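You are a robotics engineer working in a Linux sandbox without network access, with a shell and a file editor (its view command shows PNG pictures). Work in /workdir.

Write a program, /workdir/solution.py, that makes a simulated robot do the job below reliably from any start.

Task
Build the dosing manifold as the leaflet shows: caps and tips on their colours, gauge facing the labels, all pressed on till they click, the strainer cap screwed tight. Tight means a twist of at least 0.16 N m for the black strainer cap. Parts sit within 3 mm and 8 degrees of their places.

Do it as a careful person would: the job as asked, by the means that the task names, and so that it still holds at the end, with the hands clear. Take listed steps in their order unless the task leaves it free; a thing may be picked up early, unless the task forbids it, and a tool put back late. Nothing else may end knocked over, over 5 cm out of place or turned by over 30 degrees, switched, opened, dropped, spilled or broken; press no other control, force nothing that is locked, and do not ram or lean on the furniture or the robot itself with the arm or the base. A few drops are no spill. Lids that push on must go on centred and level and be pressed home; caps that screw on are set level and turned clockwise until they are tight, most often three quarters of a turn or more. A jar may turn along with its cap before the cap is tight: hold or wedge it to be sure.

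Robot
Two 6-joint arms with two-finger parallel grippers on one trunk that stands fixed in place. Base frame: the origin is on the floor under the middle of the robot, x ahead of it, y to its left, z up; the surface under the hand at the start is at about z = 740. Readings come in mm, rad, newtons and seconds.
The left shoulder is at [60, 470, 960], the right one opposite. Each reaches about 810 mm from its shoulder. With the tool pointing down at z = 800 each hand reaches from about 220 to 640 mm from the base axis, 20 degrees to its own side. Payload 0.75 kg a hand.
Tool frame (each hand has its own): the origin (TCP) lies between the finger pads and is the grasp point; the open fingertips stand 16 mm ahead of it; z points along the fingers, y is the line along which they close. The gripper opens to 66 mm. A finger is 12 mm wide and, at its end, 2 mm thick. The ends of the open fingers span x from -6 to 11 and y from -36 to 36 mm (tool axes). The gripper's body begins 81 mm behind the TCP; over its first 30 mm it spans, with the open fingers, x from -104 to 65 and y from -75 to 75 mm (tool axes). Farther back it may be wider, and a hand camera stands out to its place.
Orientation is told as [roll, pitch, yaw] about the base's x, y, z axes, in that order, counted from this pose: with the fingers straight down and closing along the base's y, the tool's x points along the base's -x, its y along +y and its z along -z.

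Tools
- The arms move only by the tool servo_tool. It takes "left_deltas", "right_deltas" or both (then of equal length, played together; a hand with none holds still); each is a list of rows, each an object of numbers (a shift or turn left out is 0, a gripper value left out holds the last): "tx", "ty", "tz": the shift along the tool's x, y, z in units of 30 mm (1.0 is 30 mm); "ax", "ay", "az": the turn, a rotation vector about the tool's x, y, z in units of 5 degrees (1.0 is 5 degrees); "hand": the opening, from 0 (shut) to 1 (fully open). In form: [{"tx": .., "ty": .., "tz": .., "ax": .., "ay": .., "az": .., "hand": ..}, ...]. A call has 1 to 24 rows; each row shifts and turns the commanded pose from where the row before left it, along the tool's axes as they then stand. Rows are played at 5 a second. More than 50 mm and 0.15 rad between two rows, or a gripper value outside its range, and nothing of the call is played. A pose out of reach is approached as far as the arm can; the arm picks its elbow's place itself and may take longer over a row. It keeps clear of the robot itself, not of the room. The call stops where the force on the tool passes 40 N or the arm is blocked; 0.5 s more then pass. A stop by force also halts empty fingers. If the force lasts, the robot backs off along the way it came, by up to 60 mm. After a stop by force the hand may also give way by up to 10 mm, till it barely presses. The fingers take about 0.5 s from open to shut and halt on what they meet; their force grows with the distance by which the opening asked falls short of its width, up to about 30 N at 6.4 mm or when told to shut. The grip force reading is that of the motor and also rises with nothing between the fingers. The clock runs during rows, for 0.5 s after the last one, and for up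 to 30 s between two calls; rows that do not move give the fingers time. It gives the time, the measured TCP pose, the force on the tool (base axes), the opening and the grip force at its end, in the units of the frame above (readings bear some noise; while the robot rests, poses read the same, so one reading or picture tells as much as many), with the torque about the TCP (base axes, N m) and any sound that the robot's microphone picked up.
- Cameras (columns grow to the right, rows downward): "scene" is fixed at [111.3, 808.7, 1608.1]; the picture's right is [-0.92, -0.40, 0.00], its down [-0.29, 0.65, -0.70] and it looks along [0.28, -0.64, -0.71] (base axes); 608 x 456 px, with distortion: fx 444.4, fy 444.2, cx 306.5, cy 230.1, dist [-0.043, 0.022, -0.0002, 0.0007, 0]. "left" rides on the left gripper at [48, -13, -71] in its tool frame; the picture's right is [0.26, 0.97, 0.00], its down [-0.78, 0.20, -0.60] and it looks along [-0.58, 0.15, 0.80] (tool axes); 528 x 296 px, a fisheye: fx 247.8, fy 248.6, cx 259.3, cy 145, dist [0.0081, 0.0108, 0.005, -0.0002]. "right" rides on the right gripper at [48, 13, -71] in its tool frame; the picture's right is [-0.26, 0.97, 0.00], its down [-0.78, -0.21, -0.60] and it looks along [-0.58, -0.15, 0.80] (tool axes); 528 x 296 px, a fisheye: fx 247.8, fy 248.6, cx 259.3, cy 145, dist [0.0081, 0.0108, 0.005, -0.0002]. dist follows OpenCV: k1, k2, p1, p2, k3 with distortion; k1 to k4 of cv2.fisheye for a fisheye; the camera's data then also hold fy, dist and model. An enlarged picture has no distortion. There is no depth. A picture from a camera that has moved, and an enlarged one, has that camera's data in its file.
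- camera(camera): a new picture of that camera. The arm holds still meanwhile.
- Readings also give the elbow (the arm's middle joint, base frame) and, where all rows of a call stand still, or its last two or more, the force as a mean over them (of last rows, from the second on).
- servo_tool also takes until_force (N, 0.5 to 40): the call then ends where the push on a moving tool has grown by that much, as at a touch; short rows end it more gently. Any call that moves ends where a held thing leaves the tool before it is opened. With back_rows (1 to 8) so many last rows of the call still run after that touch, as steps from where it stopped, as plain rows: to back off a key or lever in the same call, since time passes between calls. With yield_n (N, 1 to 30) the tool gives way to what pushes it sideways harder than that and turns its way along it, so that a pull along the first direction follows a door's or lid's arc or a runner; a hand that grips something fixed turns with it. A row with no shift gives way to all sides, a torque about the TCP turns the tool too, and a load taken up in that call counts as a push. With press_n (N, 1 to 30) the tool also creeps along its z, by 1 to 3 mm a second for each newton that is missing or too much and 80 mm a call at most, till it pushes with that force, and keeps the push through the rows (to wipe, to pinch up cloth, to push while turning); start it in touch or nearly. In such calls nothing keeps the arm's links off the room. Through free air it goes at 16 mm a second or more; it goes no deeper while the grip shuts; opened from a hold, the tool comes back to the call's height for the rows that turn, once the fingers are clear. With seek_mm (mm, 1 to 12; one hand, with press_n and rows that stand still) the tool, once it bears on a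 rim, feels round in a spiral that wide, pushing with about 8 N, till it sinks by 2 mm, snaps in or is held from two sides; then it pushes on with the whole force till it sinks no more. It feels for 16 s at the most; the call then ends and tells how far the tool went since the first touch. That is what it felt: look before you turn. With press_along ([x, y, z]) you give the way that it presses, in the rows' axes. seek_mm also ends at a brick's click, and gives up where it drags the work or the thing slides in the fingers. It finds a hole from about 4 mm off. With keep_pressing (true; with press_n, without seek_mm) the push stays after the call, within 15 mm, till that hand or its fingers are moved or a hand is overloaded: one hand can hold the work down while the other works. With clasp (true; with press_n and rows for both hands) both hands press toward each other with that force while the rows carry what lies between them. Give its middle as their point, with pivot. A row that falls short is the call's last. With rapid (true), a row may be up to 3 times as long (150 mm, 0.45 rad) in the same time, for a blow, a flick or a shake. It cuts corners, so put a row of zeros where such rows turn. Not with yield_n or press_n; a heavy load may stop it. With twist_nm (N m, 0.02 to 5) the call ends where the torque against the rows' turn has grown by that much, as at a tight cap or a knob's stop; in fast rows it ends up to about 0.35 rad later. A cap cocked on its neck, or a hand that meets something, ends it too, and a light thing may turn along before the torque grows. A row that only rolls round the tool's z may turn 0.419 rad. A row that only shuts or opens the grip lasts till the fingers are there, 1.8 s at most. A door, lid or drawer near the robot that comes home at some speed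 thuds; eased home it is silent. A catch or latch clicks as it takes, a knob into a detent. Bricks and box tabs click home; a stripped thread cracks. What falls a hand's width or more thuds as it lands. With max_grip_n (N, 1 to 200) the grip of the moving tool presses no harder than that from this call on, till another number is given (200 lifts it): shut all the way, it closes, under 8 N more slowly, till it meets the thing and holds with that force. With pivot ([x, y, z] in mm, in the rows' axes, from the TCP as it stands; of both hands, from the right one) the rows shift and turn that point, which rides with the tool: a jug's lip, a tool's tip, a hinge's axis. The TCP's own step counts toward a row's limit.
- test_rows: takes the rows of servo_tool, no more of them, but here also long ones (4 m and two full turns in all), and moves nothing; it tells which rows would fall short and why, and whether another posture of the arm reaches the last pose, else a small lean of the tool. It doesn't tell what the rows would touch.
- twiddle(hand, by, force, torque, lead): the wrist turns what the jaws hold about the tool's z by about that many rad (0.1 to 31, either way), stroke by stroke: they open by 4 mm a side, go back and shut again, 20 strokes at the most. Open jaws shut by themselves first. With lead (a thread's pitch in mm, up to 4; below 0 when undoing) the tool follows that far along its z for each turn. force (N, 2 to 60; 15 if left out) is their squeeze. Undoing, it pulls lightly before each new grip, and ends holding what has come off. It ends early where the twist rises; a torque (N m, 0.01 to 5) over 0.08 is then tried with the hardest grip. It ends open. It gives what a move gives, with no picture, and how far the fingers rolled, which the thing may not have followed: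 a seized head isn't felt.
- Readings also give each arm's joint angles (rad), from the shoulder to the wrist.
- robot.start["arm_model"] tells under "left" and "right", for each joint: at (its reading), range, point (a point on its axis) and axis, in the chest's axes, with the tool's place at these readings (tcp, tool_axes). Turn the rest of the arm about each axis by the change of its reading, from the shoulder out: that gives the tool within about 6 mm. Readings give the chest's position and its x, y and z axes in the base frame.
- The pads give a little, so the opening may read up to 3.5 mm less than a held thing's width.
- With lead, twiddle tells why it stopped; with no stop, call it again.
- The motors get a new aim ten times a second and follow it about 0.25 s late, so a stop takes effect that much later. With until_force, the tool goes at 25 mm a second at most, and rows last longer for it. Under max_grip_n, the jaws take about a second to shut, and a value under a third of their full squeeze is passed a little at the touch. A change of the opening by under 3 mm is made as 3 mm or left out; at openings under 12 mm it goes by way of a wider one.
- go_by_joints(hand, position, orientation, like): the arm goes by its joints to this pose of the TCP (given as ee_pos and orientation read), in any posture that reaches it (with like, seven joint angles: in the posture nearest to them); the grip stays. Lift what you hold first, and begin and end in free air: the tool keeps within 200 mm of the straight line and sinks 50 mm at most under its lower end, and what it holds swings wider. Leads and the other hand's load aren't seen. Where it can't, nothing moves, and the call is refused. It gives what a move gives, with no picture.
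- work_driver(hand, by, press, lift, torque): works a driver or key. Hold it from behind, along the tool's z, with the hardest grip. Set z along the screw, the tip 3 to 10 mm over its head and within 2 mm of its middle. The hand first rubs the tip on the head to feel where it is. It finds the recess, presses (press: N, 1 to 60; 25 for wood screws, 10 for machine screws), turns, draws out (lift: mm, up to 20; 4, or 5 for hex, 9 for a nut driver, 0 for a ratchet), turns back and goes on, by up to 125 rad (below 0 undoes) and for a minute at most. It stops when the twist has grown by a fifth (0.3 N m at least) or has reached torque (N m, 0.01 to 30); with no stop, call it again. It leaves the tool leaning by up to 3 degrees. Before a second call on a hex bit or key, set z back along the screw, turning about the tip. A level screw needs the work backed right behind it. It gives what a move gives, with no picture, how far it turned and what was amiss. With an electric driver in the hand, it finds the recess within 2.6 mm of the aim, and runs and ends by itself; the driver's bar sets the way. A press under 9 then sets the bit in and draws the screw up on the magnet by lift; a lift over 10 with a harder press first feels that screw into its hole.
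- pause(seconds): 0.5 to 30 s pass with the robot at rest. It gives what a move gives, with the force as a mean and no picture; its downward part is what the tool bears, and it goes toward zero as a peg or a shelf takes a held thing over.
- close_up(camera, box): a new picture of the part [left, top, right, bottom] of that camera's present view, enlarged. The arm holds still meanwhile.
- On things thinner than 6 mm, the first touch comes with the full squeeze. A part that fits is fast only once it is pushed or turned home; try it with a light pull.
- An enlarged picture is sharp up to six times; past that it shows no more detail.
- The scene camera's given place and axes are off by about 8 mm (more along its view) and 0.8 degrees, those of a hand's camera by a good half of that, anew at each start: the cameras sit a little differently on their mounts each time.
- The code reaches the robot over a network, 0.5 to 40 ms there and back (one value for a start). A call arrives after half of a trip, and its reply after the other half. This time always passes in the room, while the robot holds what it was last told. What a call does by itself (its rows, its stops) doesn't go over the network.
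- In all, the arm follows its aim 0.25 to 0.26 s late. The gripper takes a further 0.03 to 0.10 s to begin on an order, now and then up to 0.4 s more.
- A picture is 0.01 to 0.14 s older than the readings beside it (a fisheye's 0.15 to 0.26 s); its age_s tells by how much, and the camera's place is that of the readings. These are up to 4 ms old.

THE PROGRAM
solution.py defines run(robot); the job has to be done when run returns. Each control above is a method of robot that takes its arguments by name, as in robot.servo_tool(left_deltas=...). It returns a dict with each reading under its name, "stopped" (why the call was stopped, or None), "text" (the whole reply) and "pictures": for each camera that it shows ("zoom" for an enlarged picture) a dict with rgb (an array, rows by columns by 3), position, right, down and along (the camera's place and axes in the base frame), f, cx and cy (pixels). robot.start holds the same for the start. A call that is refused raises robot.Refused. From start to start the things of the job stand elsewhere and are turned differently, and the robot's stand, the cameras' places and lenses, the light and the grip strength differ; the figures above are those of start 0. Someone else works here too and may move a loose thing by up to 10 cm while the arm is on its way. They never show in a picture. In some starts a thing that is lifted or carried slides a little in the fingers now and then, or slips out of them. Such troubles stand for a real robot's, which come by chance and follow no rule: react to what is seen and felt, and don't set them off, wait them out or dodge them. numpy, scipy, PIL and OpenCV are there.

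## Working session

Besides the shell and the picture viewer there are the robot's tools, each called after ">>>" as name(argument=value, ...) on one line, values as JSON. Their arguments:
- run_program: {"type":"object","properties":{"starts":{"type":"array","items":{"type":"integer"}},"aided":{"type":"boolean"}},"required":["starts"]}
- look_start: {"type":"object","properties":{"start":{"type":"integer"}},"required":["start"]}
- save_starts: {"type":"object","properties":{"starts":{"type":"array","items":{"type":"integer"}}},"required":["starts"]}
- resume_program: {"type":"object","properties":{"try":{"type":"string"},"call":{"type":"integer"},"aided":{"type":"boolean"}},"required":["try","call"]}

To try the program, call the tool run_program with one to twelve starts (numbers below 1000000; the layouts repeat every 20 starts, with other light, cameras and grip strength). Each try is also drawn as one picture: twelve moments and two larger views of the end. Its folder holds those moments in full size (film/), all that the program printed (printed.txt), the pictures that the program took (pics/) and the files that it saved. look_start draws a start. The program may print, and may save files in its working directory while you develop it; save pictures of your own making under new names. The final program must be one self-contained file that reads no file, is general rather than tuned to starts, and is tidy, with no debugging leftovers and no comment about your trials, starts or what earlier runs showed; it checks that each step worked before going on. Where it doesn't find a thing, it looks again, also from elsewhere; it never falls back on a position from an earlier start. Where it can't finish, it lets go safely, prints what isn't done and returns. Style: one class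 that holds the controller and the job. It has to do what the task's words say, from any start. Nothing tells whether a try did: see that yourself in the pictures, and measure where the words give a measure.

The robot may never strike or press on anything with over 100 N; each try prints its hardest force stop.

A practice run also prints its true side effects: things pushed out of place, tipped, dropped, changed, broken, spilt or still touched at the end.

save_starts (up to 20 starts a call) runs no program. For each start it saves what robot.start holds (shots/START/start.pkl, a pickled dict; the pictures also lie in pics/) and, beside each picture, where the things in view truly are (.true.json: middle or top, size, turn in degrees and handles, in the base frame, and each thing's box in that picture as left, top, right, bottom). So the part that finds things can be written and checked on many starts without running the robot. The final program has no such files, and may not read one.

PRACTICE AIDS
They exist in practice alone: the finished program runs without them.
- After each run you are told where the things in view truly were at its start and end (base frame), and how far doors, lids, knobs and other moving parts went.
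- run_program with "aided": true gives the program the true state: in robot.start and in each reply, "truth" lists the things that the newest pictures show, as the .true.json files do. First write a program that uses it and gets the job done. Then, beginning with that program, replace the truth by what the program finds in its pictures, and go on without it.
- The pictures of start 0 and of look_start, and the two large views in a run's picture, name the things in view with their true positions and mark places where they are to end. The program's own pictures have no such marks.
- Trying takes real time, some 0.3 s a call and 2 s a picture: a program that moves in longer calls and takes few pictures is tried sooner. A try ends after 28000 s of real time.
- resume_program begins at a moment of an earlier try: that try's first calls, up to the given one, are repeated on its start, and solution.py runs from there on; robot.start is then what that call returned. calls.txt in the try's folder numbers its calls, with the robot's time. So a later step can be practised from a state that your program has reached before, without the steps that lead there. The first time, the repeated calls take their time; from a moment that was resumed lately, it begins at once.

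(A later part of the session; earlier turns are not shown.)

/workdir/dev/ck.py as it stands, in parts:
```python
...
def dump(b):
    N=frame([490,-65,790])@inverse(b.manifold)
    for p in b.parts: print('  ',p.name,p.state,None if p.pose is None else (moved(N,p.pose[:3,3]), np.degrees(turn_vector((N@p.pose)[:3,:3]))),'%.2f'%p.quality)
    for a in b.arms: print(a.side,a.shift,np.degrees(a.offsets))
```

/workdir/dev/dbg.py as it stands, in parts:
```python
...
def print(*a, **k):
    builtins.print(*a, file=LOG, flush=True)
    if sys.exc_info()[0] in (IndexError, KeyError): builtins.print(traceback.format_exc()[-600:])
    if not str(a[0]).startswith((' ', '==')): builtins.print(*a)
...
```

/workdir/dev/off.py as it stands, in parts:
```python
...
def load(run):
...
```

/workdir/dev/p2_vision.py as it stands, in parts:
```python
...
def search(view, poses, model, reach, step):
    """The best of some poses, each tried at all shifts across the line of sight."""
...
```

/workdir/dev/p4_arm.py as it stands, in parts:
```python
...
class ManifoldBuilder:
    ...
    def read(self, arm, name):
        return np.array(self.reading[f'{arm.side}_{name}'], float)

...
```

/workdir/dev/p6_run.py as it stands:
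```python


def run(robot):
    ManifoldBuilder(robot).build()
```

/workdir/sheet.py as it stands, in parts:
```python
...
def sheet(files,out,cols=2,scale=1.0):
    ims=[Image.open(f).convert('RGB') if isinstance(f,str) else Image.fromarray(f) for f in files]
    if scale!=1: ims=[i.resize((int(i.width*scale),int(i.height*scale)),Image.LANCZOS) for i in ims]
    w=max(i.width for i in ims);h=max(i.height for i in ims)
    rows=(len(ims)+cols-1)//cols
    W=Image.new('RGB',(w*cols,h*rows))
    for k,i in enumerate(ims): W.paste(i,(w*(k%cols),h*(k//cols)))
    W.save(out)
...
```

>>> run_program(starts=[70,71,72,73,74,75,76,77,78,79,80,81])

```text
start 70: the program ran to its end; ended at 1494 s after 1006 calls; force stops 0; side effects: none; picture: runs/053_start70/film.png
truly, at the start (base frame, mm): white venturi insert middle [615.0, 205.0, 766.0], turned -90.0 degrees; white venturi insert middle [615.0, 140.0, 766.0], turned -90.0 degrees; white venturi insert middle [615.0, -270.0, 766.0], turned -90.0 degrees; white venturi insert middle [615.0, -335.0, 766.0], turned -90.0 degrees; steel mesh strainer middle [625.0, 60.0, 766.0], turned -90.0 degrees; red valve cap middle [450.0, -275.0, 770.0], turned -90.0 degrees; red metering tip middle [525.0, 220.0, 763.0], turned -90.0 degrees; yellow valve cap middle [450.0, 145.0, 770.0], turned -90.0 degrees; yellow metering tip middle [525.0, -350.0, 763.0], turned -90.0 degrees; blue valve cap middle [450.0, -350.0, 770.0], turned -90.0 degrees; blue metering tip middle [525.0, 150.0, 763.0], turned -90.0 degrees; green valve cap middle [450.0, 220.0, 770.0], turned -90.0 degrees; green metering tip middle [525.0, -280.0, 763.0], turned -90.0 degrees; black strainer cap middle [625.0, -65.0,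 769.0], turned -90.0 degrees; pressure gauge middle [625.0, -185.0, 784.0], turned -90.0 degrees; manifold block middle [490.0, -62.0, 780.0], turned -90.0 degrees
truly, at the end (base frame, mm): white venturi insert middle [511.0, -7.0, 809.0], turned -116.0 degrees; white venturi insert middle [511.0, -63.0, 809.0], turned -111.0 degrees; steel mesh strainer middle [465.0, 48.0, 806.0], turned -102.0 degrees; red valve cap middle [511.0, -7.0, 811.0], turned -48.0 degrees; red metering tip middle [465.0, -8.0, 808.0], turned -102.0 degrees; yellow valve cap middle [512.0, -63.0, 811.0], turned -126.0 degrees; yellow metering tip middle [466.0, -64.0, 807.0], turned -60.0 degrees; blue valve cap middle [512.0, -119.0, 811.0], turned -72.0 degrees; blue metering tip middle [466.0, -120.0, 807.0], turned -79.0 degrees; green valve cap middle [513.0, -175.0, 811.0], turned -154.0 degrees; green metering tip middle [467.0, -176.0, 808.0], turned -78.0 degrees; black strainer cap middle [465.0, 48.0, 809.0], turned -47.0 degrees; pressure gauge middle [511.0, 49.0, 828.0], turned -90.0 degrees; teal work t-shirt middle [561.0, 394.0, 786.0], its own corners (two of the hem, then the upper outer ends) [[604.0, 492.0, 742.0], [585.0, 460.0, 741.0], [521.0, 491.0, 770.0], [535.0, 490.0, 744.0]], the middle of its top edge [539.0, 335.0, 819.0], 12% lying open; manifold block middle [489.0, -60.0, 780.0], turned -89.0 degrees; orange towel middle [542.0, -519.0, 763.0], its own corners [[518.0, -563.0, 743.0], [651.0, -635.0, 751.0], [655.0, -569.0, 765.0], [405.0, -508.0, 743.0]], 26% lying open
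The manifold is built.

start 71: the program ran to its end; ended at 1498 s after 1019 calls; force stops 0; side effects: none; picture: runs/053_start71/film.png
truly, at the start (base frame, mm): white venturi insert middle [615.0, 205.0, 766.0], turned -90.0 degrees; white venturi insert middle [615.0, 140.0, 766.0], turned -90.0 degrees; white venturi insert middle [615.0, -270.0, 766.0], turned -90.0 degrees; white venturi insert middle [615.0, -335.0, 766.0], turned -90.0 degrees; steel mesh strainer middle [625.0, 60.0, 766.0], turned -90.0 degrees; red valve cap middle [450.0, -275.0, 770.0], turned -90.0 degrees; red metering tip middle [525.0, 220.0, 763.0], turned -90.0 degrees; yellow valve cap middle [450.0, 145.0, 770.0], turned -90.0 degrees; yellow metering tip middle [525.0, -350.0, 763.0], turned -90.0 degrees; blue valve cap middle [450.0, -350.0, 770.0], turned -90.0 degrees; blue metering tip middle [525.0, 150.0, 763.0], turned -90.0 degrees; green valve cap middle [450.0, 220.0, 770.0], turned -90.0 degrees; green metering tip middle [525.0, -280.0, 763.0], turned -90.0 degrees; black strainer cap middle [625.0, -65.0, 769.0], turned -90.0 degrees; pressure gauge middle [625.0, -185.0, 784.0], turned -90.0 degrees; manifold block middle [490.0, -62.0, 780.0], turned -90.0 degrees
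truly, at the end (base frame, mm): white venturi insert middle [511.0, -8.0, 809.0], turned -113.0 degrees; white venturi insert middle [512.0, -63.0, 809.0], turned -108.0 degrees; steel mesh strainer middle [465.0, 47.0, 806.0], turned -103.0 degrees; red valve cap middle [511.0, -8.0, 811.0], turned -61.0 degrees; red metering tip middle [465.0, -8.0, 807.0], turned -109.0 degrees; yellow valve cap middle [512.0, -64.0, 811.0], turned -126.0 degrees; yellow metering tip middle [466.0, -64.0, 807.0], turned -64.0 degrees; blue valve cap middle [512.0, -120.0, 811.0], turned -72.0 degrees; blue metering tip middle [466.0, -120.0, 807.0], turned -79.0 degrees; green valve cap middle [513.0, -176.0, 811.0], turned -135.0 degrees; green metering tip middle [467.0, -176.0, 807.0], turned -79.0 degrees; black strainer cap middle [465.0, 48.0, 809.0], turned -54.0 degrees; pressure gauge middle [511.0, 48.0, 828.0], turned -92.0 degrees; teal work t-shirt middle [561.0, 394.0, 786.0], its own corners (two of the hem, then the upper outer ends) [[604.0, 492.0, 742.0], [585.0, 460.0, 741.0], [521.0, 490.0, 770.0], [536.0, 490.0, 744.0]], the middle of its top edge [539.0, 335.0, 819.0], 12% lying open; manifold block middle [489.0, -61.0, 780.0], turned -90.0 degrees; orange towel middle [542.0, -520.0, 763.0], its own corners [[518.0, -564.0, 743.0], [651.0, -635.0, 751.0], [655.0, -569.0, 765.0], [405.0, -508.0, 743.0]], 26% lying open
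The manifold is built.

start 72: the program ran to its end; ended at 1525 s after 1042 calls; force stops 0; side effects: none; picture: runs/053_start72/film.png
truly, at the start (base frame, mm): white venturi insert middle [615.0, 205.0, 766.0], turned -90.0 degrees; white venturi insert middle [615.0, 140.0, 766.0], turned -90.0 degrees; white venturi insert middle [615.0, -270.0, 766.0], turned -90.0 degrees; white venturi insert middle [615.0, -335.0, 766.0], turned -90.0 degrees; steel mesh strainer middle [625.0, 60.0, 766.0], turned -90.0 degrees; red valve cap middle [450.0, -275.0, 770.0], turned -90.0 degrees; red metering tip middle [525.0, 220.0, 763.0], turned -90.0 degrees; yellow valve cap middle [450.0, 145.0, 770.0], turned -90.0 degrees; yellow metering tip middle [525.0, -350.0, 763.0], turned -90.0 degrees; blue valve cap middle [450.0, -350.0, 770.0], turned -90.0 degrees; blue metering tip middle [525.0, 150.0, 763.0], turned -90.0 degrees; green valve cap middle [450.0, 220.0, 770.0], turned -90.0 degrees; green metering tip middle [525.0, -280.0, 763.0], turned -90.0 degrees; black strainer cap middle [625.0, -65.0, 769.0], turned -90.0 degrees; pressure gauge middle [625.0, -185.0, 784.0], turned -90.0 degrees; manifold block middle [490.0, -62.0, 780.0], turned -90.0 degrees
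truly, at the end (base frame, mm): white venturi insert middle [511.0, -8.0, 809.0], turned -113.0 degrees; white venturi insert middle [512.0, -64.0, 808.0], turned -112.0 degrees; steel mesh strainer middle [465.0, 47.0, 806.0], turned -106.0 degrees; red valve cap middle [511.0, -8.0, 811.0], turned -53.0 degrees; red metering tip middle [465.0, -9.0, 807.0], turned -106.0 degrees; yellow valve cap middle [512.0, -64.0, 811.0], turned -124.0 degrees; yellow metering tip middle [466.0, -65.0, 807.0], turned -67.0 degrees; blue valve cap middle [512.0, -120.0, 811.0], turned -64.0 degrees; blue metering tip middle [466.0, -121.0, 807.0], turned -130.0 degrees; green valve cap middle [513.0, -176.0, 811.0], turned -128.0 degrees; green metering tip middle [467.0, -177.0, 807.0], turned -75.0 degrees; black strainer cap middle [465.0, 47.0, 809.0], turned -79.0 degrees; pressure gauge middle [511.0, 48.0, 828.0], turned -90.0 degrees; manifold block middle [489.0, -62.0, 780.0], turned -89.0 degrees; teal work t-shirt middle [561.0, 394.0, 786.0], its own corners (two of the hem, then the upper outer ends) [[604.0, 492.0, 742.0], [585.0, 460.0, 741.0], [521.0, 490.0, 770.0], [536.0, 490.0, 744.0]], the middle of its top edge [539.0, 335.0, 819.0], 12% lying open; orange towel middle [542.0, -520.0, 763.0], its own corners [[518.0, -564.0, 743.0], [651.0, -635.0, 751.0], [655.0, -569.0, 765.0], [405.0, -508.0, 743.0]], 26% lying open
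The manifold is built.

start 73: the program ran to its end; ended at 1557 s after 1055 calls; force stops 0; side effects: none; picture: runs/053_start73/film.png
truly, at the start (base frame, mm): white venturi insert middle [615.0, 205.0, 766.0], turned -90.0 degrees; white venturi insert middle [615.0, 140.0, 766.0], turned -90.0 degrees; white venturi insert middle [615.0, -270.0, 766.0], turned -90.0 degrees; white venturi insert middle [615.0, -335.0, 766.0], turned -90.0 degrees; steel mesh strainer middle [625.0, 60.0, 766.0], turned -90.0 degrees; red valve cap middle [450.0, -275.0, 770.0], turned -90.0 degrees; red metering tip middle [525.0, 220.0, 763.0], turned -90.0 degrees; yellow valve cap middle [450.0, 145.0, 770.0], turned -90.0 degrees; yellow metering tip middle [525.0, -350.0, 763.0], turned -90.0 degrees; blue valve cap middle [450.0, -350.0, 770.0], turned -90.0 degrees; blue metering tip middle [525.0, 150.0, 763.0], turned -90.0 degrees; green valve cap middle [450.0, 220.0, 770.0], turned -90.0 degrees; green metering tip middle [525.0, -280.0, 763.0], turned -90.0 degrees; black strainer cap middle [625.0, -65.0, 769.0], turned -90.0 degrees; pressure gauge middle [625.0, -185.0, 784.0], turned -90.0 degrees; manifold block middle [490.0, -62.0, 780.0], turned -90.0 degrees
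truly, at the end (base frame, mm): white venturi insert middle [511.0, -8.0, 809.0], turned -115.0 degrees; white venturi insert middle [512.0, -63.0, 809.0], turned -109.0 degrees; steel mesh strainer middle [466.0, 48.0, 806.0], turned -108.0 degrees; red valve cap middle [512.0, -8.0, 811.0], turned -65.0 degrees; red metering tip middle [466.0, -8.0, 807.0], turned -102.0 degrees; yellow valve cap middle [512.0, -64.0, 811.0], turned -126.0 degrees; yellow metering tip middle [466.0, -64.0, 807.0], turned -61.0 degrees; blue valve cap middle [512.0, -120.0, 811.0], turned -71.0 degrees; blue metering tip middle [466.0, -120.0, 807.0], turned -78.0 degrees; green valve cap middle [512.0, -176.0, 811.0], turned -137.0 degrees; green metering tip middle [466.0, -176.0, 807.0], turned -78.0 degrees; black strainer cap middle [466.0, 48.0, 809.0], turned -52.0 degrees; pressure gauge middle [512.0, 48.0, 828.0], turned -91.0 degrees; teal work t-shirt middle [561.0, 394.0, 786.0], its own corners (two of the hem, then the upper outer ends) [[604.0, 492.0, 742.0], [585.0, 460.0, 741.0], [521.0, 490.0, 770.0], [536.0, 490.0, 744.0]], the middle of its top edge [539.0, 335.0, 819.0], 12% lying open; manifold block middle [489.0, -61.0, 780.0], turned -90.0 degrees; orange towel middle [542.0, -520.0, 763.0], its own corners [[518.0, -564.0, 743.0], [651.0, -635.0, 751.0], [655.0, -569.0, 765.0], [405.0, -508.0, 743.0]], 26% lying open
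The manifold is built.

start 74: the program ran to its end; ended at 1452 s after 969 calls; force stops 0; side effects: none; picture: runs/053_start74/film.png
truly, at the start (base frame, mm): white venturi insert middle [615.0, 205.0, 766.0], turned -90.0 degrees; white venturi insert middle [615.0, 140.0, 766.0], turned -90.0 degrees; white venturi insert middle [615.0, -270.0, 766.0], turned -90.0 degrees; white venturi insert middle [615.0, -335.0, 766.0], turned -90.0 degrees; steel mesh strainer middle [625.0, 60.0, 766.0], turned -90.0 degrees; red valve cap middle [450.0, -275.0, 770.0], turned -90.0 degrees; yellow valve cap middle [450.0, 145.0, 770.0], turned -90.0 degrees; yellow metering tip middle [525.0, -350.0, 763.0], turned -90.0 degrees; blue valve cap middle [450.0, -350.0, 770.0], turned -90.0 degrees; blue metering tip middle [525.0, 150.0, 763.0], turned -90.0 degrees; green valve cap middle [450.0, 220.0, 770.0], turned -90.0 degrees; green metering tip middle [525.0, -280.0, 763.0], turned -90.0 degrees; black strainer cap middle [625.0, -65.0, 769.0], turned -90.0 degrees; pressure gauge middle [625.0, -185.0, 784.0], turned -90.0 degrees; manifold block middle [490.0, -62.0, 780.0], turned -90.0 degrees; dosing manifold kit board middle [540.0, -65.0, 751.0], turned -90.0 degrees
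truly, at the end (base frame, mm): white venturi insert middle [511.0, -7.0, 809.0], turned -115.0 degrees; white venturi insert middle [511.0, -63.0, 808.0], turned -110.0 degrees; steel mesh strainer middle [465.0, 48.0, 806.0], turned -102.0 degrees; red valve cap middle [511.0, -7.0, 811.0], turned -64.0 degrees; yellow valve cap middle [512.0, -63.0, 811.0], turned -131.0 degrees; yellow metering tip middle [466.0, -64.0, 807.0], turned -58.0 degrees; blue valve cap middle [512.0, -119.0, 811.0], turned -71.0 degrees; blue metering tip middle [466.0, -120.0, 807.0], turned -130.0 degrees; green valve cap middle [513.0, -175.0, 811.0], turned -144.0 degrees; green metering tip middle [467.0, -176.0, 807.0], turned -77.0 degrees; black strainer cap middle [465.0, 48.0, 809.0], turned -65.0 degrees; pressure gauge middle [511.0, 49.0, 828.0], turned -90.0 degrees; manifold block middle [489.0, -61.0, 780.0], turned -89.0 degrees; orange towel middle [542.0, -520.0, 763.0], its own corners [[518.0, -564.0, 743.0], [651.0, -635.0, 751.0], [655.0, -569.0, 765.0], [405.0, -508.0, 743.0]], 26% lying open; teal work t-shirt middle [561.0, 394.0, 786.0], its own corners (two of the hem, then the upper outer ends) [[604.0, 492.0, 742.0], [585.0, 460.0, 741.0], [521.0, 490.0, 770.0], [536.0, 490.0, 744.0]], the middle of its top edge [539.0, 335.0, 819.0], 12% lying open; dosing manifold kit board middle [540.0, -65.0, 751.0], turned -90.0 degrees
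The manifold is built.

start 75: the program ran to its end; ended at 1505 s after 1004 calls; force stops 2, the hardest at 40 N; side effects: none; picture: runs/053_start75/film.png
truly, at the start (base frame, mm): white venturi insert middle [615.0, 205.0, 766.0], turned -90.0 degrees; white venturi insert middle [615.0, 140.0, 766.0], turned -90.0 degrees; white venturi insert middle [615.0, -270.0, 766.0], turned -90.0 degrees; white venturi insert middle [615.0, -335.0, 766.0], turned -90.0 degrees; steel mesh strainer middle [625.0, 60.0, 766.0], turned -90.0 degrees; red valve cap middle [450.0, -275.0, 770.0], turned -90.0 degrees; red metering tip middle [525.0, 220.0, 763.0], turned -90.0 degrees; yellow valve cap middle [450.0, 145.0, 770.0], turned -90.0 degrees; yellow metering tip middle [525.0, -350.0, 763.0], turned -90.0 degrees; blue valve cap middle [450.0, -350.0, 770.0], turned -90.0 degrees; blue metering tip middle [525.0, 150.0, 763.0], turned -90.0 degrees; green valve cap middle [450.0, 220.0, 770.0], turned -90.0 degrees; green metering tip middle [525.0, -280.0, 763.0], turned -90.0 degrees; black strainer cap middle [625.0, -65.0, 769.0], turned -90.0 degrees; pressure gauge middle [625.0, -185.0, 784.0], turned -90.0 degrees; manifold block middle [490.0, -62.0, 780.0], turned -90.0 degrees
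truly, at the end (base frame, mm): red valve cap middle [512.0, -8.0, 811.0], turned -85.0 degrees; red metering tip middle [466.0, -9.0, 807.0], turned -104.0 degrees; yellow valve cap middle [513.0, -64.0, 811.0], turned -125.0 degrees; yellow metering tip middle [467.0, -65.0, 807.0], turned -61.0 degrees; blue valve cap middle [513.0, -120.0, 811.0], turned -72.0 degrees; blue metering tip middle [467.0, -121.0, 807.0], turned -133.0 degrees; green valve cap middle [513.0, -176.0, 811.0], turned -136.0 degrees; green metering tip middle [467.0, -177.0, 807.0], turned -78.0 degrees; black strainer cap middle [466.0, 47.0, 809.0], turned -36.0 degrees; pressure gauge middle [512.0, 48.0, 828.0], turned -91.0 degrees; teal work t-shirt middle [561.0, 394.0, 786.0], its own corners (two of the hem, then the upper outer ends) [[604.0, 492.0, 742.0], [585.0, 460.0, 741.0], [521.0, 490.0, 770.0], [536.0, 490.0, 744.0]], the middle of its top edge [539.0, 335.0, 819.0], 12% lying open; manifold block middle [489.0, -61.0, 780.0], turned -90.0 degrees; orange towel middle [542.0, -520.0, 763.0], its own corners [[518.0, -564.0, 743.0], [651.0, -635.0, 751.0], [655.0, -569.0, 765.0], [405.0, -508.0, 743.0]], 26% lying open; dosing manifold kit board middle [540.0, -65.0, 751.0], turned -90.0 degrees
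The manifold is built.

start 76: the program ran to its end; ended at 1398 s after 908 calls; force stops 0; side effects: none; picture: runs/053_start76/film.png
truly, at the start (base frame, mm): white venturi insert middle [615.0, 205.0, 766.0], turned -90.0 degrees; white venturi insert middle [615.0, 140.0, 766.0], turned -90.0 degrees; white venturi insert middle [615.0, -270.0, 766.0], turned -90.0 degrees; white venturi insert middle [615.0, -335.0, 766.0], turned -90.0 degrees; steel mesh strainer middle [625.0, 60.0, 766.0], turned -90.0 degrees; red valve cap middle [450.0, -275.0, 770.0], turned -90.0 degrees; red metering tip middle [525.0, 220.0, 763.0], turned -90.0 degrees; yellow valve cap middle [450.0, 145.0, 770.0], turned -90.0 degrees; yellow metering tip middle [525.0, -350.0, 763.0], turned -90.0 degrees; blue valve cap middle [450.0, -350.0, 770.0], turned -90.0 degrees; blue metering tip middle [525.0, 150.0, 763.0], turned -90.0 degrees; green valve cap middle [450.0, 220.0, 770.0], turned -90.0 degrees; green metering tip middle [525.0, -280.0, 763.0], turned -90.0 degrees; black strainer cap middle [625.0, -65.0, 769.0], turned -90.0 degrees; pressure gauge middle [625.0, -185.0, 784.0], turned -90.0 degrees; manifold block middle [490.0, -62.0, 780.0], turned -90.0 degrees
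truly, at the end (base frame, mm): white venturi insert middle [511.0, -9.0, 808.0], turned -115.0 degrees; white venturi insert middle [512.0, -65.0, 809.0], turned -115.0 degrees; steel mesh strainer middle [467.0, 47.0, 806.0], turned -102.0 degrees; red valve cap middle [512.0, -9.0, 811.0], turned -71.0 degrees; red metering tip middle [466.0, -9.0, 807.0], turned -108.0 degrees; yellow valve cap middle [512.0, -65.0, 811.0], turned -124.0 degrees; yellow metering tip middle [466.0, -65.0, 807.0], turned -60.0 degrees; blue valve cap middle [513.0, -121.0, 811.0], turned -71.0 degrees; blue metering tip middle [467.0, -121.0, 807.0], turned -80.0 degrees; green valve cap middle [513.0, -177.0, 811.0], turned -144.0 degrees; green metering tip middle [467.0, -177.0, 807.0], turned -77.0 degrees; black strainer cap middle [466.0, 47.0, 809.0], turned -42.0 degrees; pressure gauge middle [512.0, 47.0, 828.0], turned -90.0 degrees; manifold block middle [489.0, -62.0, 780.0], turned -90.0 degrees; orange towel middle [542.0, -520.0, 763.0], its own corners [[518.0, -564.0, 743.0], [651.0, -635.0, 751.0], [655.0, -569.0, 765.0], [405.0, -508.0, 743.0]], 26% lying open; teal work t-shirt middle [561.0, 394.0, 786.0], its own corners (two of the hem, then the upper outer ends) [[604.0, 492.0, 742.0], [585.0, 460.0, 741.0], [521.0, 490.0, 770.0], [536.0, 490.0, 744.0]], the middle of its top edge [539.0, 335.0, 819.0], 12% lying open
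The manifold is built.

start 77: the program ran to its end; ended at 1371 s after 901 calls; force stops 0; side effects: none; picture: runs/053_start77/film.png
truly, at the start (base frame, mm): white venturi insert middle [615.0, 205.0, 766.0], turned -90.0 degrees; white venturi insert middle [615.0, 140.0, 766.0], turned -90.0 degrees; white venturi insert middle [615.0, -270.0, 766.0], turned -90.0 degrees; white venturi insert middle [615.0, -335.0, 766.0], turned -90.0 degrees; steel mesh strainer middle [625.0, 60.0, 766.0], turned -90.0 degrees; red valve cap middle [450.0, -275.0, 770.0], turned -90.0 degrees; red metering tip middle [525.0, 220.0, 763.0], turned -90.0 degrees; yellow valve cap middle [450.0, 145.0, 770.0], turned -90.0 degrees; yellow metering tip middle [525.0, -350.0, 763.0], turned -90.0 degrees; blue valve cap middle [450.0, -350.0, 770.0], turned -90.0 degrees; blue metering tip middle [525.0, 150.0, 763.0], turned -90.0 degrees; green valve cap middle [450.0, 220.0, 770.0], turned -90.0 degrees; green metering tip middle [525.0, -280.0, 763.0], turned -90.0 degrees; black strainer cap middle [625.0, -65.0, 769.0], turned -90.0 degrees; pressure gauge middle [625.0, -185.0, 784.0], turned -90.0 degrees; manifold block middle [490.0, -62.0, 780.0], turned -90.0 degrees
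truly, at the end (base frame, mm): white venturi insert middle [511.0, -8.0, 808.0], turned -112.0 degrees; white venturi insert middle [512.0, -63.0, 809.0], turned -112.0 degrees; steel mesh strainer middle [466.0, 48.0, 806.0], turned -98.0 degrees; red valve cap middle [512.0, -8.0, 811.0], turned -64.0 degrees; red metering tip middle [466.0, -8.0, 807.0], turned -103.0 degrees; yellow valve cap middle [512.0, -64.0, 811.0], turned 176.0 degrees; yellow metering tip middle [466.0, -64.0, 808.0], turned -61.0 degrees; blue valve cap middle [512.0, -120.0, 811.0], turned -70.0 degrees; blue metering tip middle [466.0, -120.0, 807.0], turned -73.0 degrees; green valve cap middle [513.0, -176.0, 811.0], turned -138.0 degrees; green metering tip middle [467.0, -176.0, 807.0], turned -73.0 degrees; black strainer cap middle [465.0, 48.0, 809.0], turned -83.0 degrees; pressure gauge middle [511.0, 48.0, 828.0], turned -91.0 degrees; teal work t-shirt middle [561.0, 394.0, 786.0], its own corners (two of the hem, then the upper outer ends) [[604.0, 492.0, 742.0], [585.0, 460.0, 741.0], [521.0, 491.0, 770.0], [535.0, 490.0, 744.0]], the middle of its top edge [539.0, 335.0, 819.0], 12% lying open; manifold block middle [489.0, -61.0, 780.0], turned -90.0 degrees; orange towel middle [542.0, -519.0, 763.0], its own corners [[518.0, -563.0, 743.0], [651.0, -635.0, 751.0], [655.0, -569.0, 765.0], [405.0, -508.0, 743.0]], 26% lying open
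The manifold is built.

start 78: the program ran to its end; ended at 1599 s after 1060 calls; force stops 0; side effects: none; picture: runs/053_start78/film.png
truly, at the start (base frame, mm): white venturi insert middle [615.0, 205.0, 766.0], turned -90.0 degrees; white venturi insert middle [615.0, 140.0, 766.0], turned -90.0 degrees; white venturi insert middle [615.0, -270.0, 766.0], turned -90.0 degrees; white venturi insert middle [615.0, -335.0, 766.0], turned -90.0 degrees; steel mesh strainer middle [625.0, 60.0, 766.0], turned -90.0 degrees; red valve cap middle [450.0, -275.0, 770.0], turned -90.0 degrees; red metering tip middle [525.0, 220.0, 763.0], turned -90.0 degrees; yellow valve cap middle [450.0, 145.0, 770.0], turned -90.0 degrees; yellow metering tip middle [525.0, -350.0, 763.0], turned -90.0 degrees; blue valve cap middle [450.0, -350.0, 770.0], turned -90.0 degrees; blue metering tip middle [525.0, 150.0, 763.0], turned -90.0 degrees; green valve cap middle [450.0, 220.0, 770.0], turned -90.0 degrees; green metering tip middle [525.0, -280.0, 763.0], turned -90.0 degrees; black strainer cap middle [625.0, -65.0, 769.0], turned -90.0 degrees; pressure gauge middle [625.0, -185.0, 784.0], turned -90.0 degrees; manifold block middle [490.0, -62.0, 780.0], turned -90.0 degrees
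truly, at the end (base frame, mm): white venturi insert middle [511.0, -7.0, 808.0], turned -112.0 degrees; white venturi insert middle [512.0, -63.0, 809.0], turned -110.0 degrees; steel mesh strainer middle [466.0, 48.0, 806.0], turned -105.0 degrees; red valve cap middle [511.0, -7.0, 811.0], turned -69.0 degrees; red metering tip middle [465.0, -8.0, 807.0], turned -110.0 degrees; yellow valve cap middle [512.0, -63.0, 811.0], turned -127.0 degrees; yellow metering tip middle [466.0, -64.0, 807.0], turned -62.0 degrees; blue valve cap middle [512.0, -119.0, 811.0], turned -75.0 degrees; blue metering tip middle [466.0, -120.0, 807.0], turned -82.0 degrees; green valve cap middle [513.0, -175.0, 811.0], turned -134.0 degrees; green metering tip middle [467.0, -176.0, 807.0], turned -75.0 degrees; black strainer cap middle [465.0, 48.0, 809.0], turned -29.0 degrees; pressure gauge middle [511.0, 49.0, 828.0], turned -88.0 degrees; teal work t-shirt middle [561.0, 394.0, 786.0], its own corners (two of the hem, then the upper outer ends) [[604.0, 492.0, 742.0], [585.0, 460.0, 741.0], [521.0, 491.0, 770.0], [535.0, 490.0, 744.0]], the middle of its top edge [539.0, 335.0, 819.0], 12% lying open; orange towel middle [542.0, -519.0, 763.0], its own corners [[518.0, -563.0, 743.0], [651.0, -635.0, 751.0], [655.0, -569.0, 765.0], [405.0, -508.0, 743.0]], 26% lying open; manifold block middle [489.0, -61.0, 780.0], turned -90.0 degrees
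Setback with the strainer cap: the manifold was not made out.
The manifold is built.

start 79: the program ran to its end; ended at 1496 s after 1004 calls; force stops 0; side effects: none; picture: runs/053_start79/film.png
truly, at the start (base frame, mm): white venturi insert middle [615.0, 205.0, 766.0], turned -90.0 degrees; white venturi insert middle [615.0, 140.0, 766.0], turned -90.0 degrees; white venturi insert middle [615.0, -270.0, 766.0], turned -90.0 degrees; white venturi insert middle [615.0, -335.0, 766.0], turned -90.0 degrees; steel mesh strainer middle [625.0, 60.0, 766.0], turned -90.0 degrees; red valve cap middle [450.0, -275.0, 770.0], turned -90.0 degrees; red metering tip middle [525.0, 220.0, 763.0], turned -90.0 degrees; yellow valve cap middle [450.0, 145.0, 770.0], turned -90.0 degrees; yellow metering tip middle [525.0, -350.0, 763.0], turned -90.0 degrees; blue valve cap middle [450.0, -350.0, 770.0], turned -90.0 degrees; blue metering tip middle [525.0, 150.0, 763.0], turned -90.0 degrees; green valve cap middle [450.0, 220.0, 770.0], turned -90.0 degrees; green metering tip middle [525.0, -280.0, 763.0], turned -90.0 degrees; black strainer cap middle [625.0, -65.0, 769.0], turned -90.0 degrees; pressure gauge middle [625.0, -185.0, 784.0], turned -90.0 degrees; manifold block middle [490.0, -62.0, 780.0], turned -90.0 degrees
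truly, at the end (base frame, mm): white venturi insert middle [511.0, -7.0, 808.0], turned -116.0 degrees; white venturi insert middle [511.0, -63.0, 809.0], turned -114.0 degrees; steel mesh strainer middle [465.0, 48.0, 806.0], turned -99.0 degrees; red valve cap middle [511.0, -8.0, 811.0], turned -62.0 degrees; red metering tip middle [465.0, -8.0, 807.0], turned -114.0 degrees; yellow valve cap middle [512.0, -64.0, 811.0], turned -125.0 degrees; yellow metering tip middle [466.0, -64.0, 807.0], turned -65.0 degrees; blue valve cap middle [512.0, -120.0, 811.0], turned -68.0 degrees; blue metering tip middle [466.0, -120.0, 807.0], turned -76.0 degrees; green valve cap middle [513.0, -176.0, 811.0], turned -132.0 degrees; green metering tip middle [467.0, -176.0, 807.0], turned -74.0 degrees; black strainer cap middle [465.0, 48.0, 809.0], turned -78.0 degrees; pressure gauge middle [511.0, 48.0, 828.0], turned -90.0 degrees; manifold block middle [489.0, -61.0, 780.0], turned -90.0 degrees; teal work t-shirt middle [561.0, 394.0, 786.0], its own corners (two of the hem, then the upper outer ends) [[604.0, 492.0, 742.0], [585.0, 460.0, 741.0], [521.0, 490.0, 770.0], [536.0, 490.0, 744.0]], the middle of its top edge [539.0, 335.0, 819.0], 12% lying open; orange towel middle [542.0, -520.0, 763.0], its own corners [[518.0, -564.0, 743.0], [651.0, -635.0, 751.0], [655.0, -569.0, 765.0], [405.0, -508.0, 743.0]], 26% lying open
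Setback with the insert for the blue socket: it slid too far in the fingers.
The manifold is built.

start 80: the program ran to its end; ended at 1474 s after 983 calls; force stops 0; side effects: none; picture: runs/053_start80/film.png
truly, at the start (base frame, mm): white venturi insert middle [615.0, 205.0, 766.0], turned -90.0 degrees; white venturi insert middle [615.0, 140.0, 766.0], turned -90.0 degrees; white venturi insert middle [615.0, -270.0, 766.0], turned -90.0 degrees; white venturi insert middle [615.0, -335.0, 766.0], turned -90.0 degrees; steel mesh strainer middle [625.0, 60.0, 766.0], turned -90.0 degrees; red valve cap middle [450.0, -275.0, 770.0], turned -90.0 degrees; red metering tip middle [525.0, 220.0, 763.0], turned -90.0 degrees; yellow valve cap middle [450.0, 145.0, 770.0], turned -90.0 degrees; yellow metering tip middle [525.0, -350.0, 763.0], turned -90.0 degrees; blue valve cap middle [450.0, -350.0, 770.0], turned -90.0 degrees; blue metering tip middle [525.0, 150.0, 763.0], turned -90.0 degrees; green valve cap middle [450.0, 220.0, 770.0], turned -90.0 degrees; green metering tip middle [525.0, -280.0, 763.0], turned -90.0 degrees; black strainer cap middle [625.0, -65.0, 769.0], turned -90.0 degrees; pressure gauge middle [625.0, -185.0, 784.0], turned -90.0 degrees; manifold block middle [490.0, -62.0, 780.0], turned -90.0 degrees
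truly, at the end (base frame, mm): white venturi insert middle [511.0, -8.0, 809.0], turned -119.0 degrees; white venturi insert middle [512.0, -64.0, 809.0], turned -113.0 degrees; white venturi insert middle [513.0, -177.0, 809.0], turned -72.0 degrees; steel mesh strainer middle [466.0, 47.0, 806.0], turned -116.0 degrees; red valve cap middle [512.0, -8.0, 811.0], turned -55.0 degrees; red metering tip middle [466.0, -8.0, 807.0], turned -110.0 degrees; yellow valve cap middle [512.0, -64.0, 811.0], turned -78.0 degrees; yellow metering tip middle [466.0, -64.0, 807.0], turned -61.0 degrees; blue valve cap middle [513.0, -120.0, 811.0], turned -72.0 degrees; blue metering tip middle [467.0, -120.0, 808.0], turned -131.0 degrees; green valve cap middle [513.0, -176.0, 811.0], turned -144.0 degrees; green metering tip middle [467.0, -176.0, 807.0], turned -78.0 degrees; black strainer cap middle [466.0, 48.0, 809.0], turned -60.0 degrees; pressure gauge middle [512.0, 48.0, 828.0], turned -91.0 degrees; teal work t-shirt middle [561.0, 394.0, 786.0], its own corners (two of the hem, then the upper outer ends) [[604.0, 492.0, 742.0], [585.0, 460.0, 741.0], [521.0, 491.0, 770.0], [535.0, 490.0, 744.0]], the middle of its top edge [539.0, 335.0, 819.0], 12% lying open; manifold block middle [489.0, -61.0, 780.0], turned -90.0 degrees
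The manifold is built.

start 81: the program ran to its end; ended at 1470 s after 948 calls; force stops 0; side effects: none; picture: runs/053_start81/film.png
truly, at the start (base frame, mm): white venturi insert middle [615.0, 205.0, 766.0], turned -90.0 degrees; white venturi insert middle [615.0, 140.0, 766.0], turned -90.0 degrees; white venturi insert middle [615.0, -270.0, 766.0], turned -90.0 degrees; white venturi insert middle [615.0, -335.0, 766.0], turned -90.0 degrees; steel mesh strainer middle [625.0, 60.0, 766.0], turned -90.0 degrees; red valve cap middle [450.0, -275.0, 770.0], turned -90.0 degrees; red metering tip middle [525.0, 220.0, 763.0], turned -90.0 degrees; yellow valve cap middle [450.0, 145.0, 770.0], turned -90.0 degrees; yellow metering tip middle [525.0, -350.0, 763.0], turned -90.0 degrees; blue valve cap middle [450.0, -350.0, 770.0], turned -90.0 degrees; blue metering tip middle [525.0, 150.0, 763.0], turned -90.0 degrees; green valve cap middle [450.0, 220.0, 770.0], turned -90.0 degrees; green metering tip middle [525.0, -280.0, 763.0], turned -90.0 degrees; black strainer cap middle [625.0, -65.0, 769.0], turned -90.0 degrees; pressure gauge middle [625.0, -185.0, 784.0], turned -90.0 degrees; manifold block middle [490.0, -62.0, 780.0], turned -90.0 degrees
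truly, at the end (base frame, mm): red valve cap middle [512.0, -8.0, 811.0], turned -58.0 degrees; red metering tip middle [466.0, -9.0, 807.0], turned -110.0 degrees; yellow valve cap middle [512.0, -64.0, 811.0], turned -126.0 degrees; yellow metering tip middle [466.0, -65.0, 807.0], turned -70.0 degrees; blue valve cap middle [513.0, -120.0, 811.0], turned -67.0 degrees; blue metering tip middle [467.0, -121.0, 807.0], turned -133.0 degrees; green valve cap middle [513.0, -176.0, 811.0], turned -138.0 degrees; green metering tip middle [467.0, -177.0, 807.0], turned -73.0 degrees; black strainer cap middle [466.0, 47.0, 809.0], turned -94.0 degrees; pressure gauge middle [512.0, 48.0, 828.0], turned -90.0 degrees; teal work t-shirt middle [561.0, 394.0, 786.0], its own corners (two of the hem, then the upper outer ends) [[604.0, 492.0, 742.0], [585.0, 460.0, 741.0], [521.0, 491.0, 770.0], [535.0, 490.0, 744.0]], the middle of its top edge [539.0, 335.0, 819.0], 12% lying open; manifold block middle [489.0, -61.0, 780.0], turned -90.0 degrees; orange towel middle [542.0, -519.0, 763.0], its own corners [[518.0, -563.0, 743.0], [651.0, -635.0, 751.0], [655.0, -569.0, 765.0], [405.0, -508.0, 743.0]], 26% lying open; dosing manifold kit board middle [540.0, -65.0, 751.0], turned -90.0 degrees
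The manifold is built.
```

```bash
cd /workdir; cmp solution.py <(cd dev; cat p1_geometry.py p2_vision.py p3_models.py p4_arm.py p5_job.py p6_run.py) && echo "solution.py = final build"; ls runs/053_start74 runs/053_start74/film; ls runs/053_start74/pics | wc -l; ls runs/053_start74/pics | tail -6; head -5 runs/053_start74/calls.txt | cut -c1-250; tail -4 runs/053_start74/calls.txt | cut -c1-250; cat sheet.py
```

```text
solution.py = final build
runs/053_start74:
calls.txt
film
film.png
pics
printed.txt
solution.py

runs/053_start74/film:
00_0s.png
01_60s.png
02_100s.png
03_160s.png
04_249s.png
05_347s.png
06_527s.png
07_684s.png
08_845s.png
09_1042s.png
10_1217s.png
11_1452s.png
492
991_zoom.json
991_zoom.png
995_zoom.json
995_zoom.png
999_zoom.json
999_zoom.png
1 5.3 s servo_tool
2 6.0 s servo_tool
3 6.0 s close_up
4 11.0 s servo_tool
5 11.0 s close_up
966 1447.1 s servo_tool
967 1447.1 s close_up
968 1447.2 s close_up
969 1452.4 s servo_tool
import sys
from PIL import Image
def sheet(files,out,cols=2,scale=1.0):
    ims=[Image.open(f).convert('RGB') if isinstance(f,str) else Image.fromarray(f) for f in files]
    if scale!=1: ims=[i.resize((int(i.width*scale),int(i.height*scale)),Image.LANCZOS) for i in ims]
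    w=max(i.width for i in ims);h=max(i.height for i in ims)
    rows=(len(ims)+cols-1)//cols
    W=Image.new('RGB',(w*cols,h*rows))
    for k,i in enumerate(ims): W.paste(i,(w*(k%cols),h*(k//cols)))
    W.save(out)
if __name__=='__main__':
    sheet(sys.argv[4:],sys.argv[1],int(sys.argv[2]),float(sys.argv[3]))
```

View /workdir/runs/053_start74/film.png

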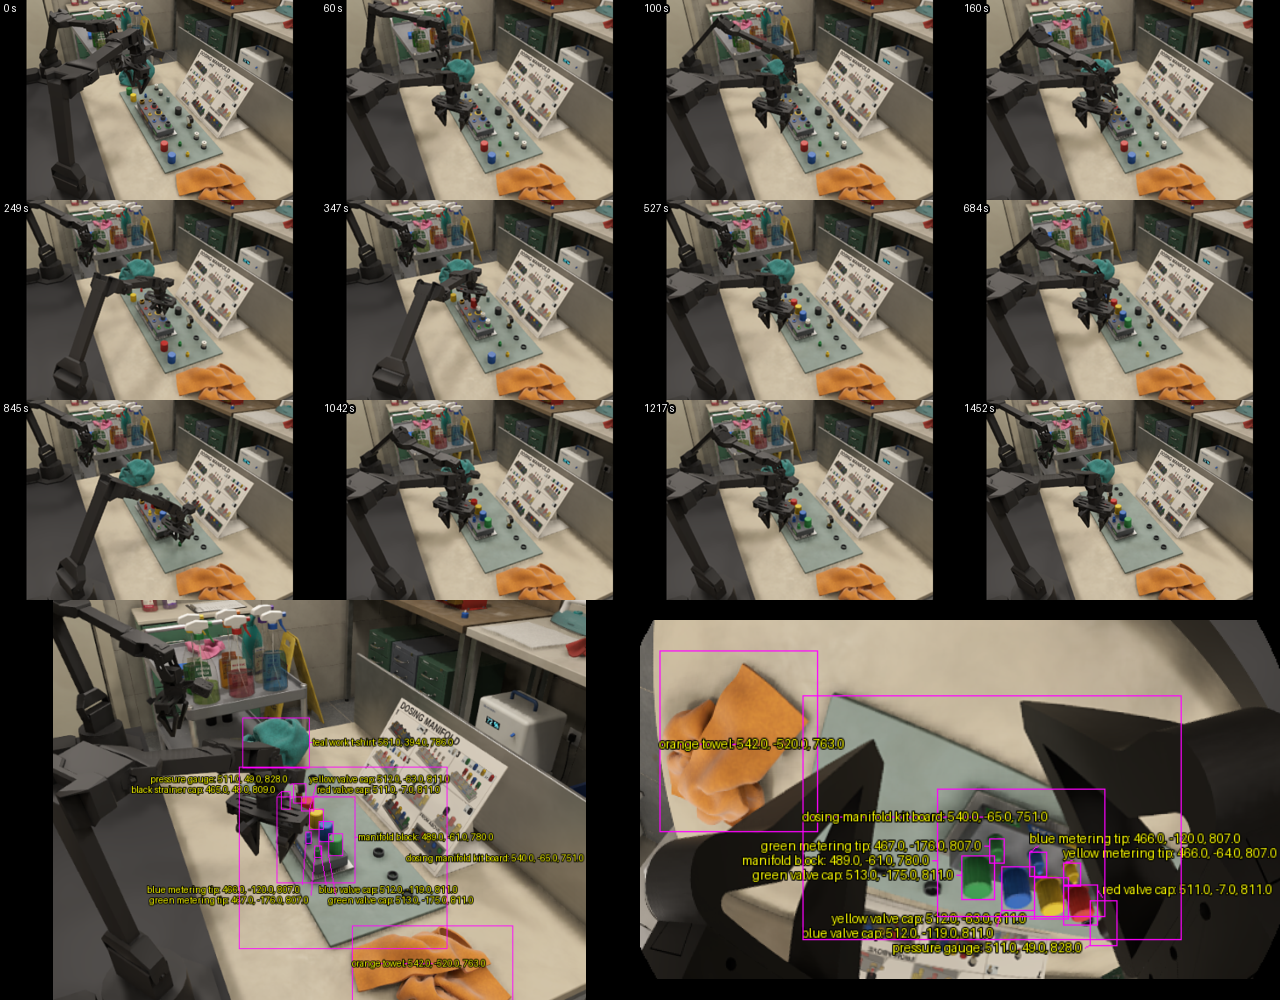

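```bash
cd /workdir; python - <<'E'
import glob, json, numpy as np, re
from PIL import Image, ImageDraw
def pics(d):
    return sorted(glob.glob(d+'/pics/*_zoom.json'), key=lambda s:int(re.search(r'(\d+)_zoom', s).group(1)))
d='runs/053_start74'
p=pics(d); print(len(p), p[-3:]); print(open(p[-1]).read()[:600])
tiles=[]
for s in range(70,82):
    p=pics(f'runs/053_start{s}')
    im=Image.open(p[-2].replace('.json','.png')).convert('RGB'); 
    if s==70: print(im.size)
    im=im.resize((400,400),Image.LANCZOS); ImageDraw.Draw(im).text((5,5),str(s),fill=(255,0,255)); tiles.append(np.array(im))
import sheet; sheet.sheet(tiles,'pics/final_end_views.png',4)
E
```

```text
243 ['runs/053_start74/pics/1018_zoom.json', 'runs/053_start74/pics/1030_zoom.json', 'runs/053_start74/pics/1031_zoom.json']
{"position": [442.8, 41.6, 921.6], "right": [0.3344, 0.8005, 0.4973], "down": [0.4362, -0.5992, 0.6713], "along": [0.8354, -0.0076, -0.5496], "f": 373.6, "cx": 352.4, "cy": 296.1, "age_s": 0.165}
(528, 528)
```

View /workdir/pics/final_end_views.png

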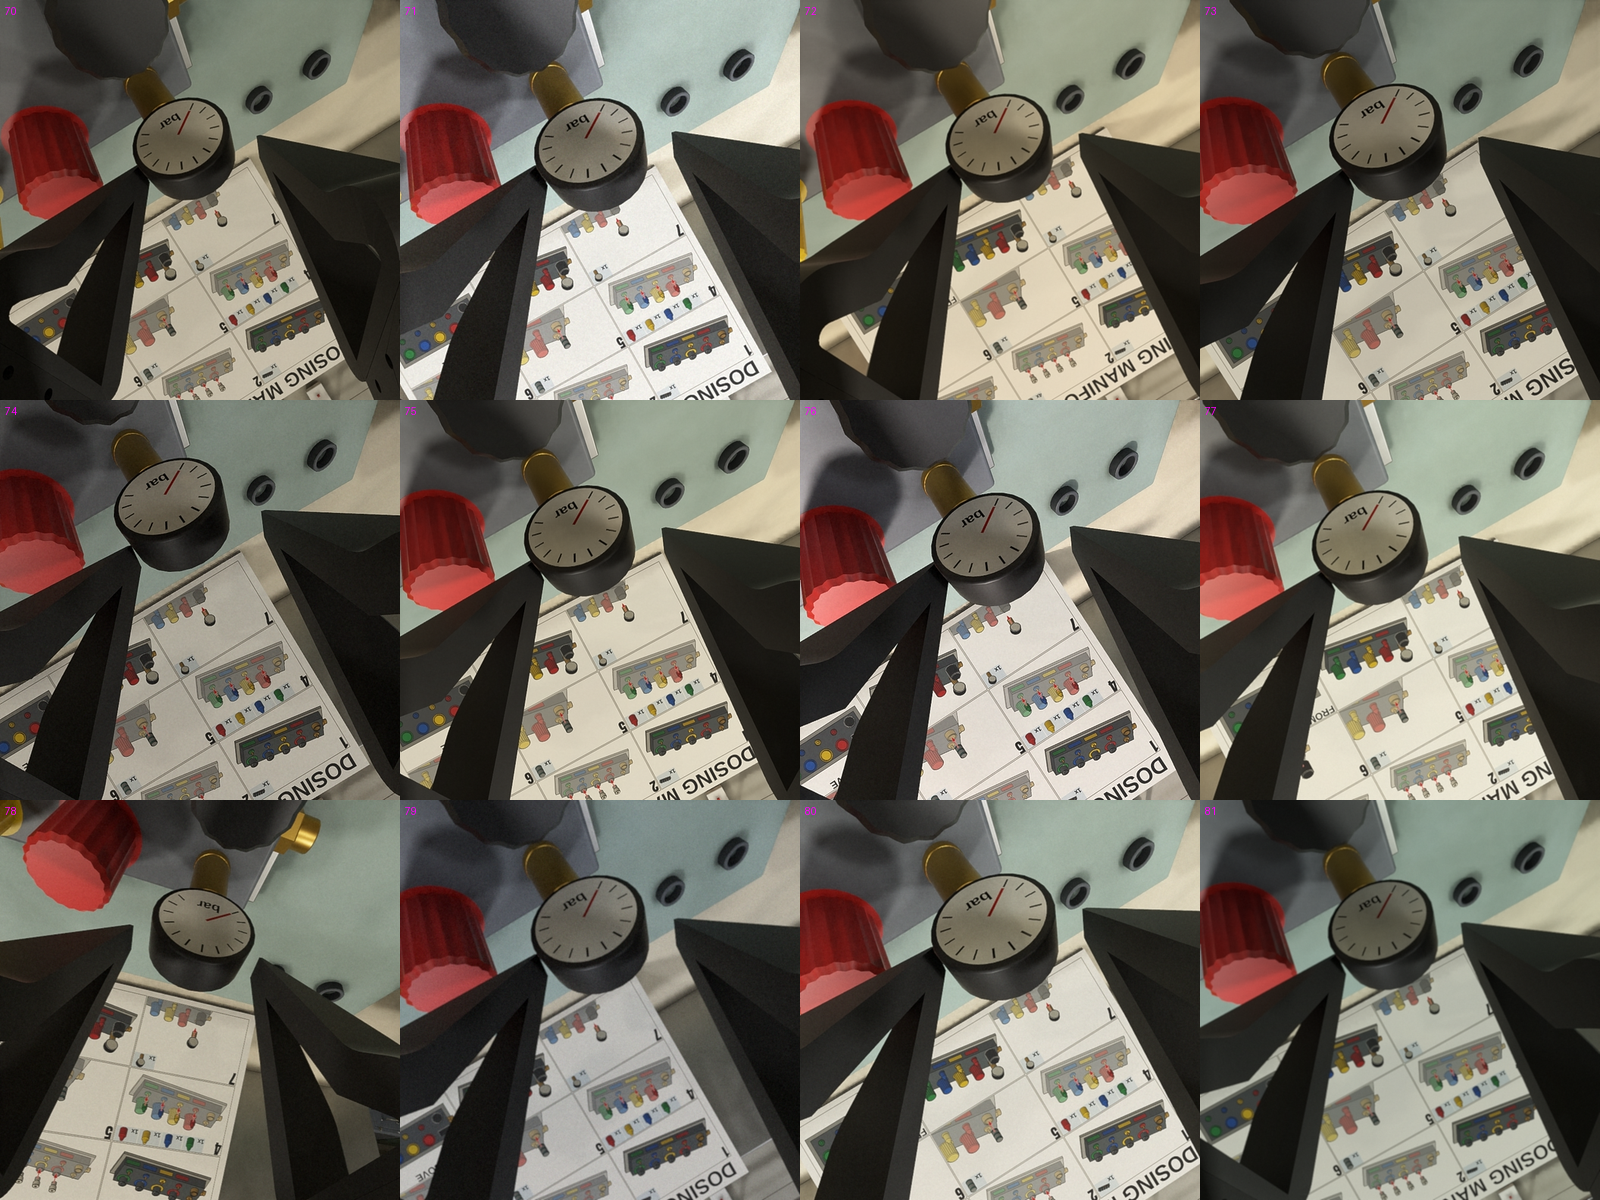

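```bash
cd /workdir; python - <<'E'
import glob, numpy as np, re, sheet
from PIL import Image, ImageDraw
rows={}
for s in range(70,82):
    d=f'runs/053_start{s}'
    p=sorted(glob.glob(d+'/pics/*_zoom.png'), key=lambda s:int(re.search(r'(\d+)_zoom', s).group(1)))
    calls=[l.split() for l in open(d+'/calls.txt') if l[0].isdigit()]
    names=[c[3] for c in calls]
    idx=np.cumsum([n=='close_up' for n in names])-1
    ins=[k+3 for k in range(len(names)-3) if names[k:k+4]==['pause','servo_tool','close_up','close_up']]
    print(s, len(p), idx[-1]+1, 'inspections', len(ins), [int(float(calls[k][1])) for k in ins])
    rows[s]=[p[idx[k]] for k in ins]
import pickle; pickle.dump(rows, open('dev/final_rows.pkl','wb'))
E
```

```text
70 256 256 inspections 15 [148, 208, 270, 334, 389, 504, 551, 650, 700, 754, 808, 861, 907, 1437, 1488]
71 266 266 inspections 15 [139, 199, 261, 333, 375, 468, 534, 682, 728, 782, 830, 887, 932, 1420, 1492]
72 267 267 inspections 15 [141, 198, 265, 327, 379, 479, 571, 665, 725, 781, 883, 929, 989, 1468, 1520]
73 263 263 inspections 15 [145, 213, 274, 335, 404, 502, 557, 664, 713, 797, 849, 905, 954, 1487, 1551]
74 243 243 inspections 15 [135, 190, 259, 316, 359, 467, 521, 635, 686, 739, 832, 878, 928, 1385, 1447]
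75 259 259 inspections 15 [165, 221, 289, 347, 390, 486, 550, 645, 702, 751, 853, 902, 950, 1440, 1499]
76 227 227 inspections 15 [148, 215, 291, 346, 392, 481, 530, 632, 682, 729, 774, 821, 867, 1334, 1392]
77 220 220 inspections 15 [147, 206, 281, 340, 385, 439, 494, 590, 634, 680, 729, 779, 830, 1297, 1365]
78 274 274 inspections 15 [147, 206, 298, 370, 420, 519, 564, 662, 720, 765, 822, 876, 923, 1487, 1593]
79 258 258 inspections 15 [149, 203, 307, 375, 448, 548, 595, 693, 758, 808, 855, 910, 965, 1426, 1490]
80 249 249 inspections 15 [142, 200, 272, 333, 392, 494, 546, 639, 688, 748, 848, 894, 942, 1412, 1468]
81 236 236 inspections 15 [150, 207, 276, 334, 380, 474, 527, 626, 688, 745, 842, 888, 939, 1408, 1464]
```

```bash
cd /workdir; python - <<'E'
import pickle, numpy as np, sheet
from PIL import Image, ImageDraw
rows=pickle.load(open('dev/final_rows.pkl','rb'))
lab={0:'ins red',1:'ins yel',2:'ins blue',3:'ins green',8:'red tip',12:'strainer'}
for name, starts in (('a',range(70,76)),('b',range(76,82))):
    tiles=[]
    for s in starts:
        for k,t in lab.items():
            im=Image.open(rows[s][k]).convert('RGB').resize((230,230),Image.LANCZOS)
            ImageDraw.Draw(im).text((4,4),f'{s} {t}',fill=(255,0,255)); tiles.append(np.array(im))
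    sheet.sheet(tiles,f'pics/final_hidden_{name}.png',6)
E
```

```text
(no output)
```

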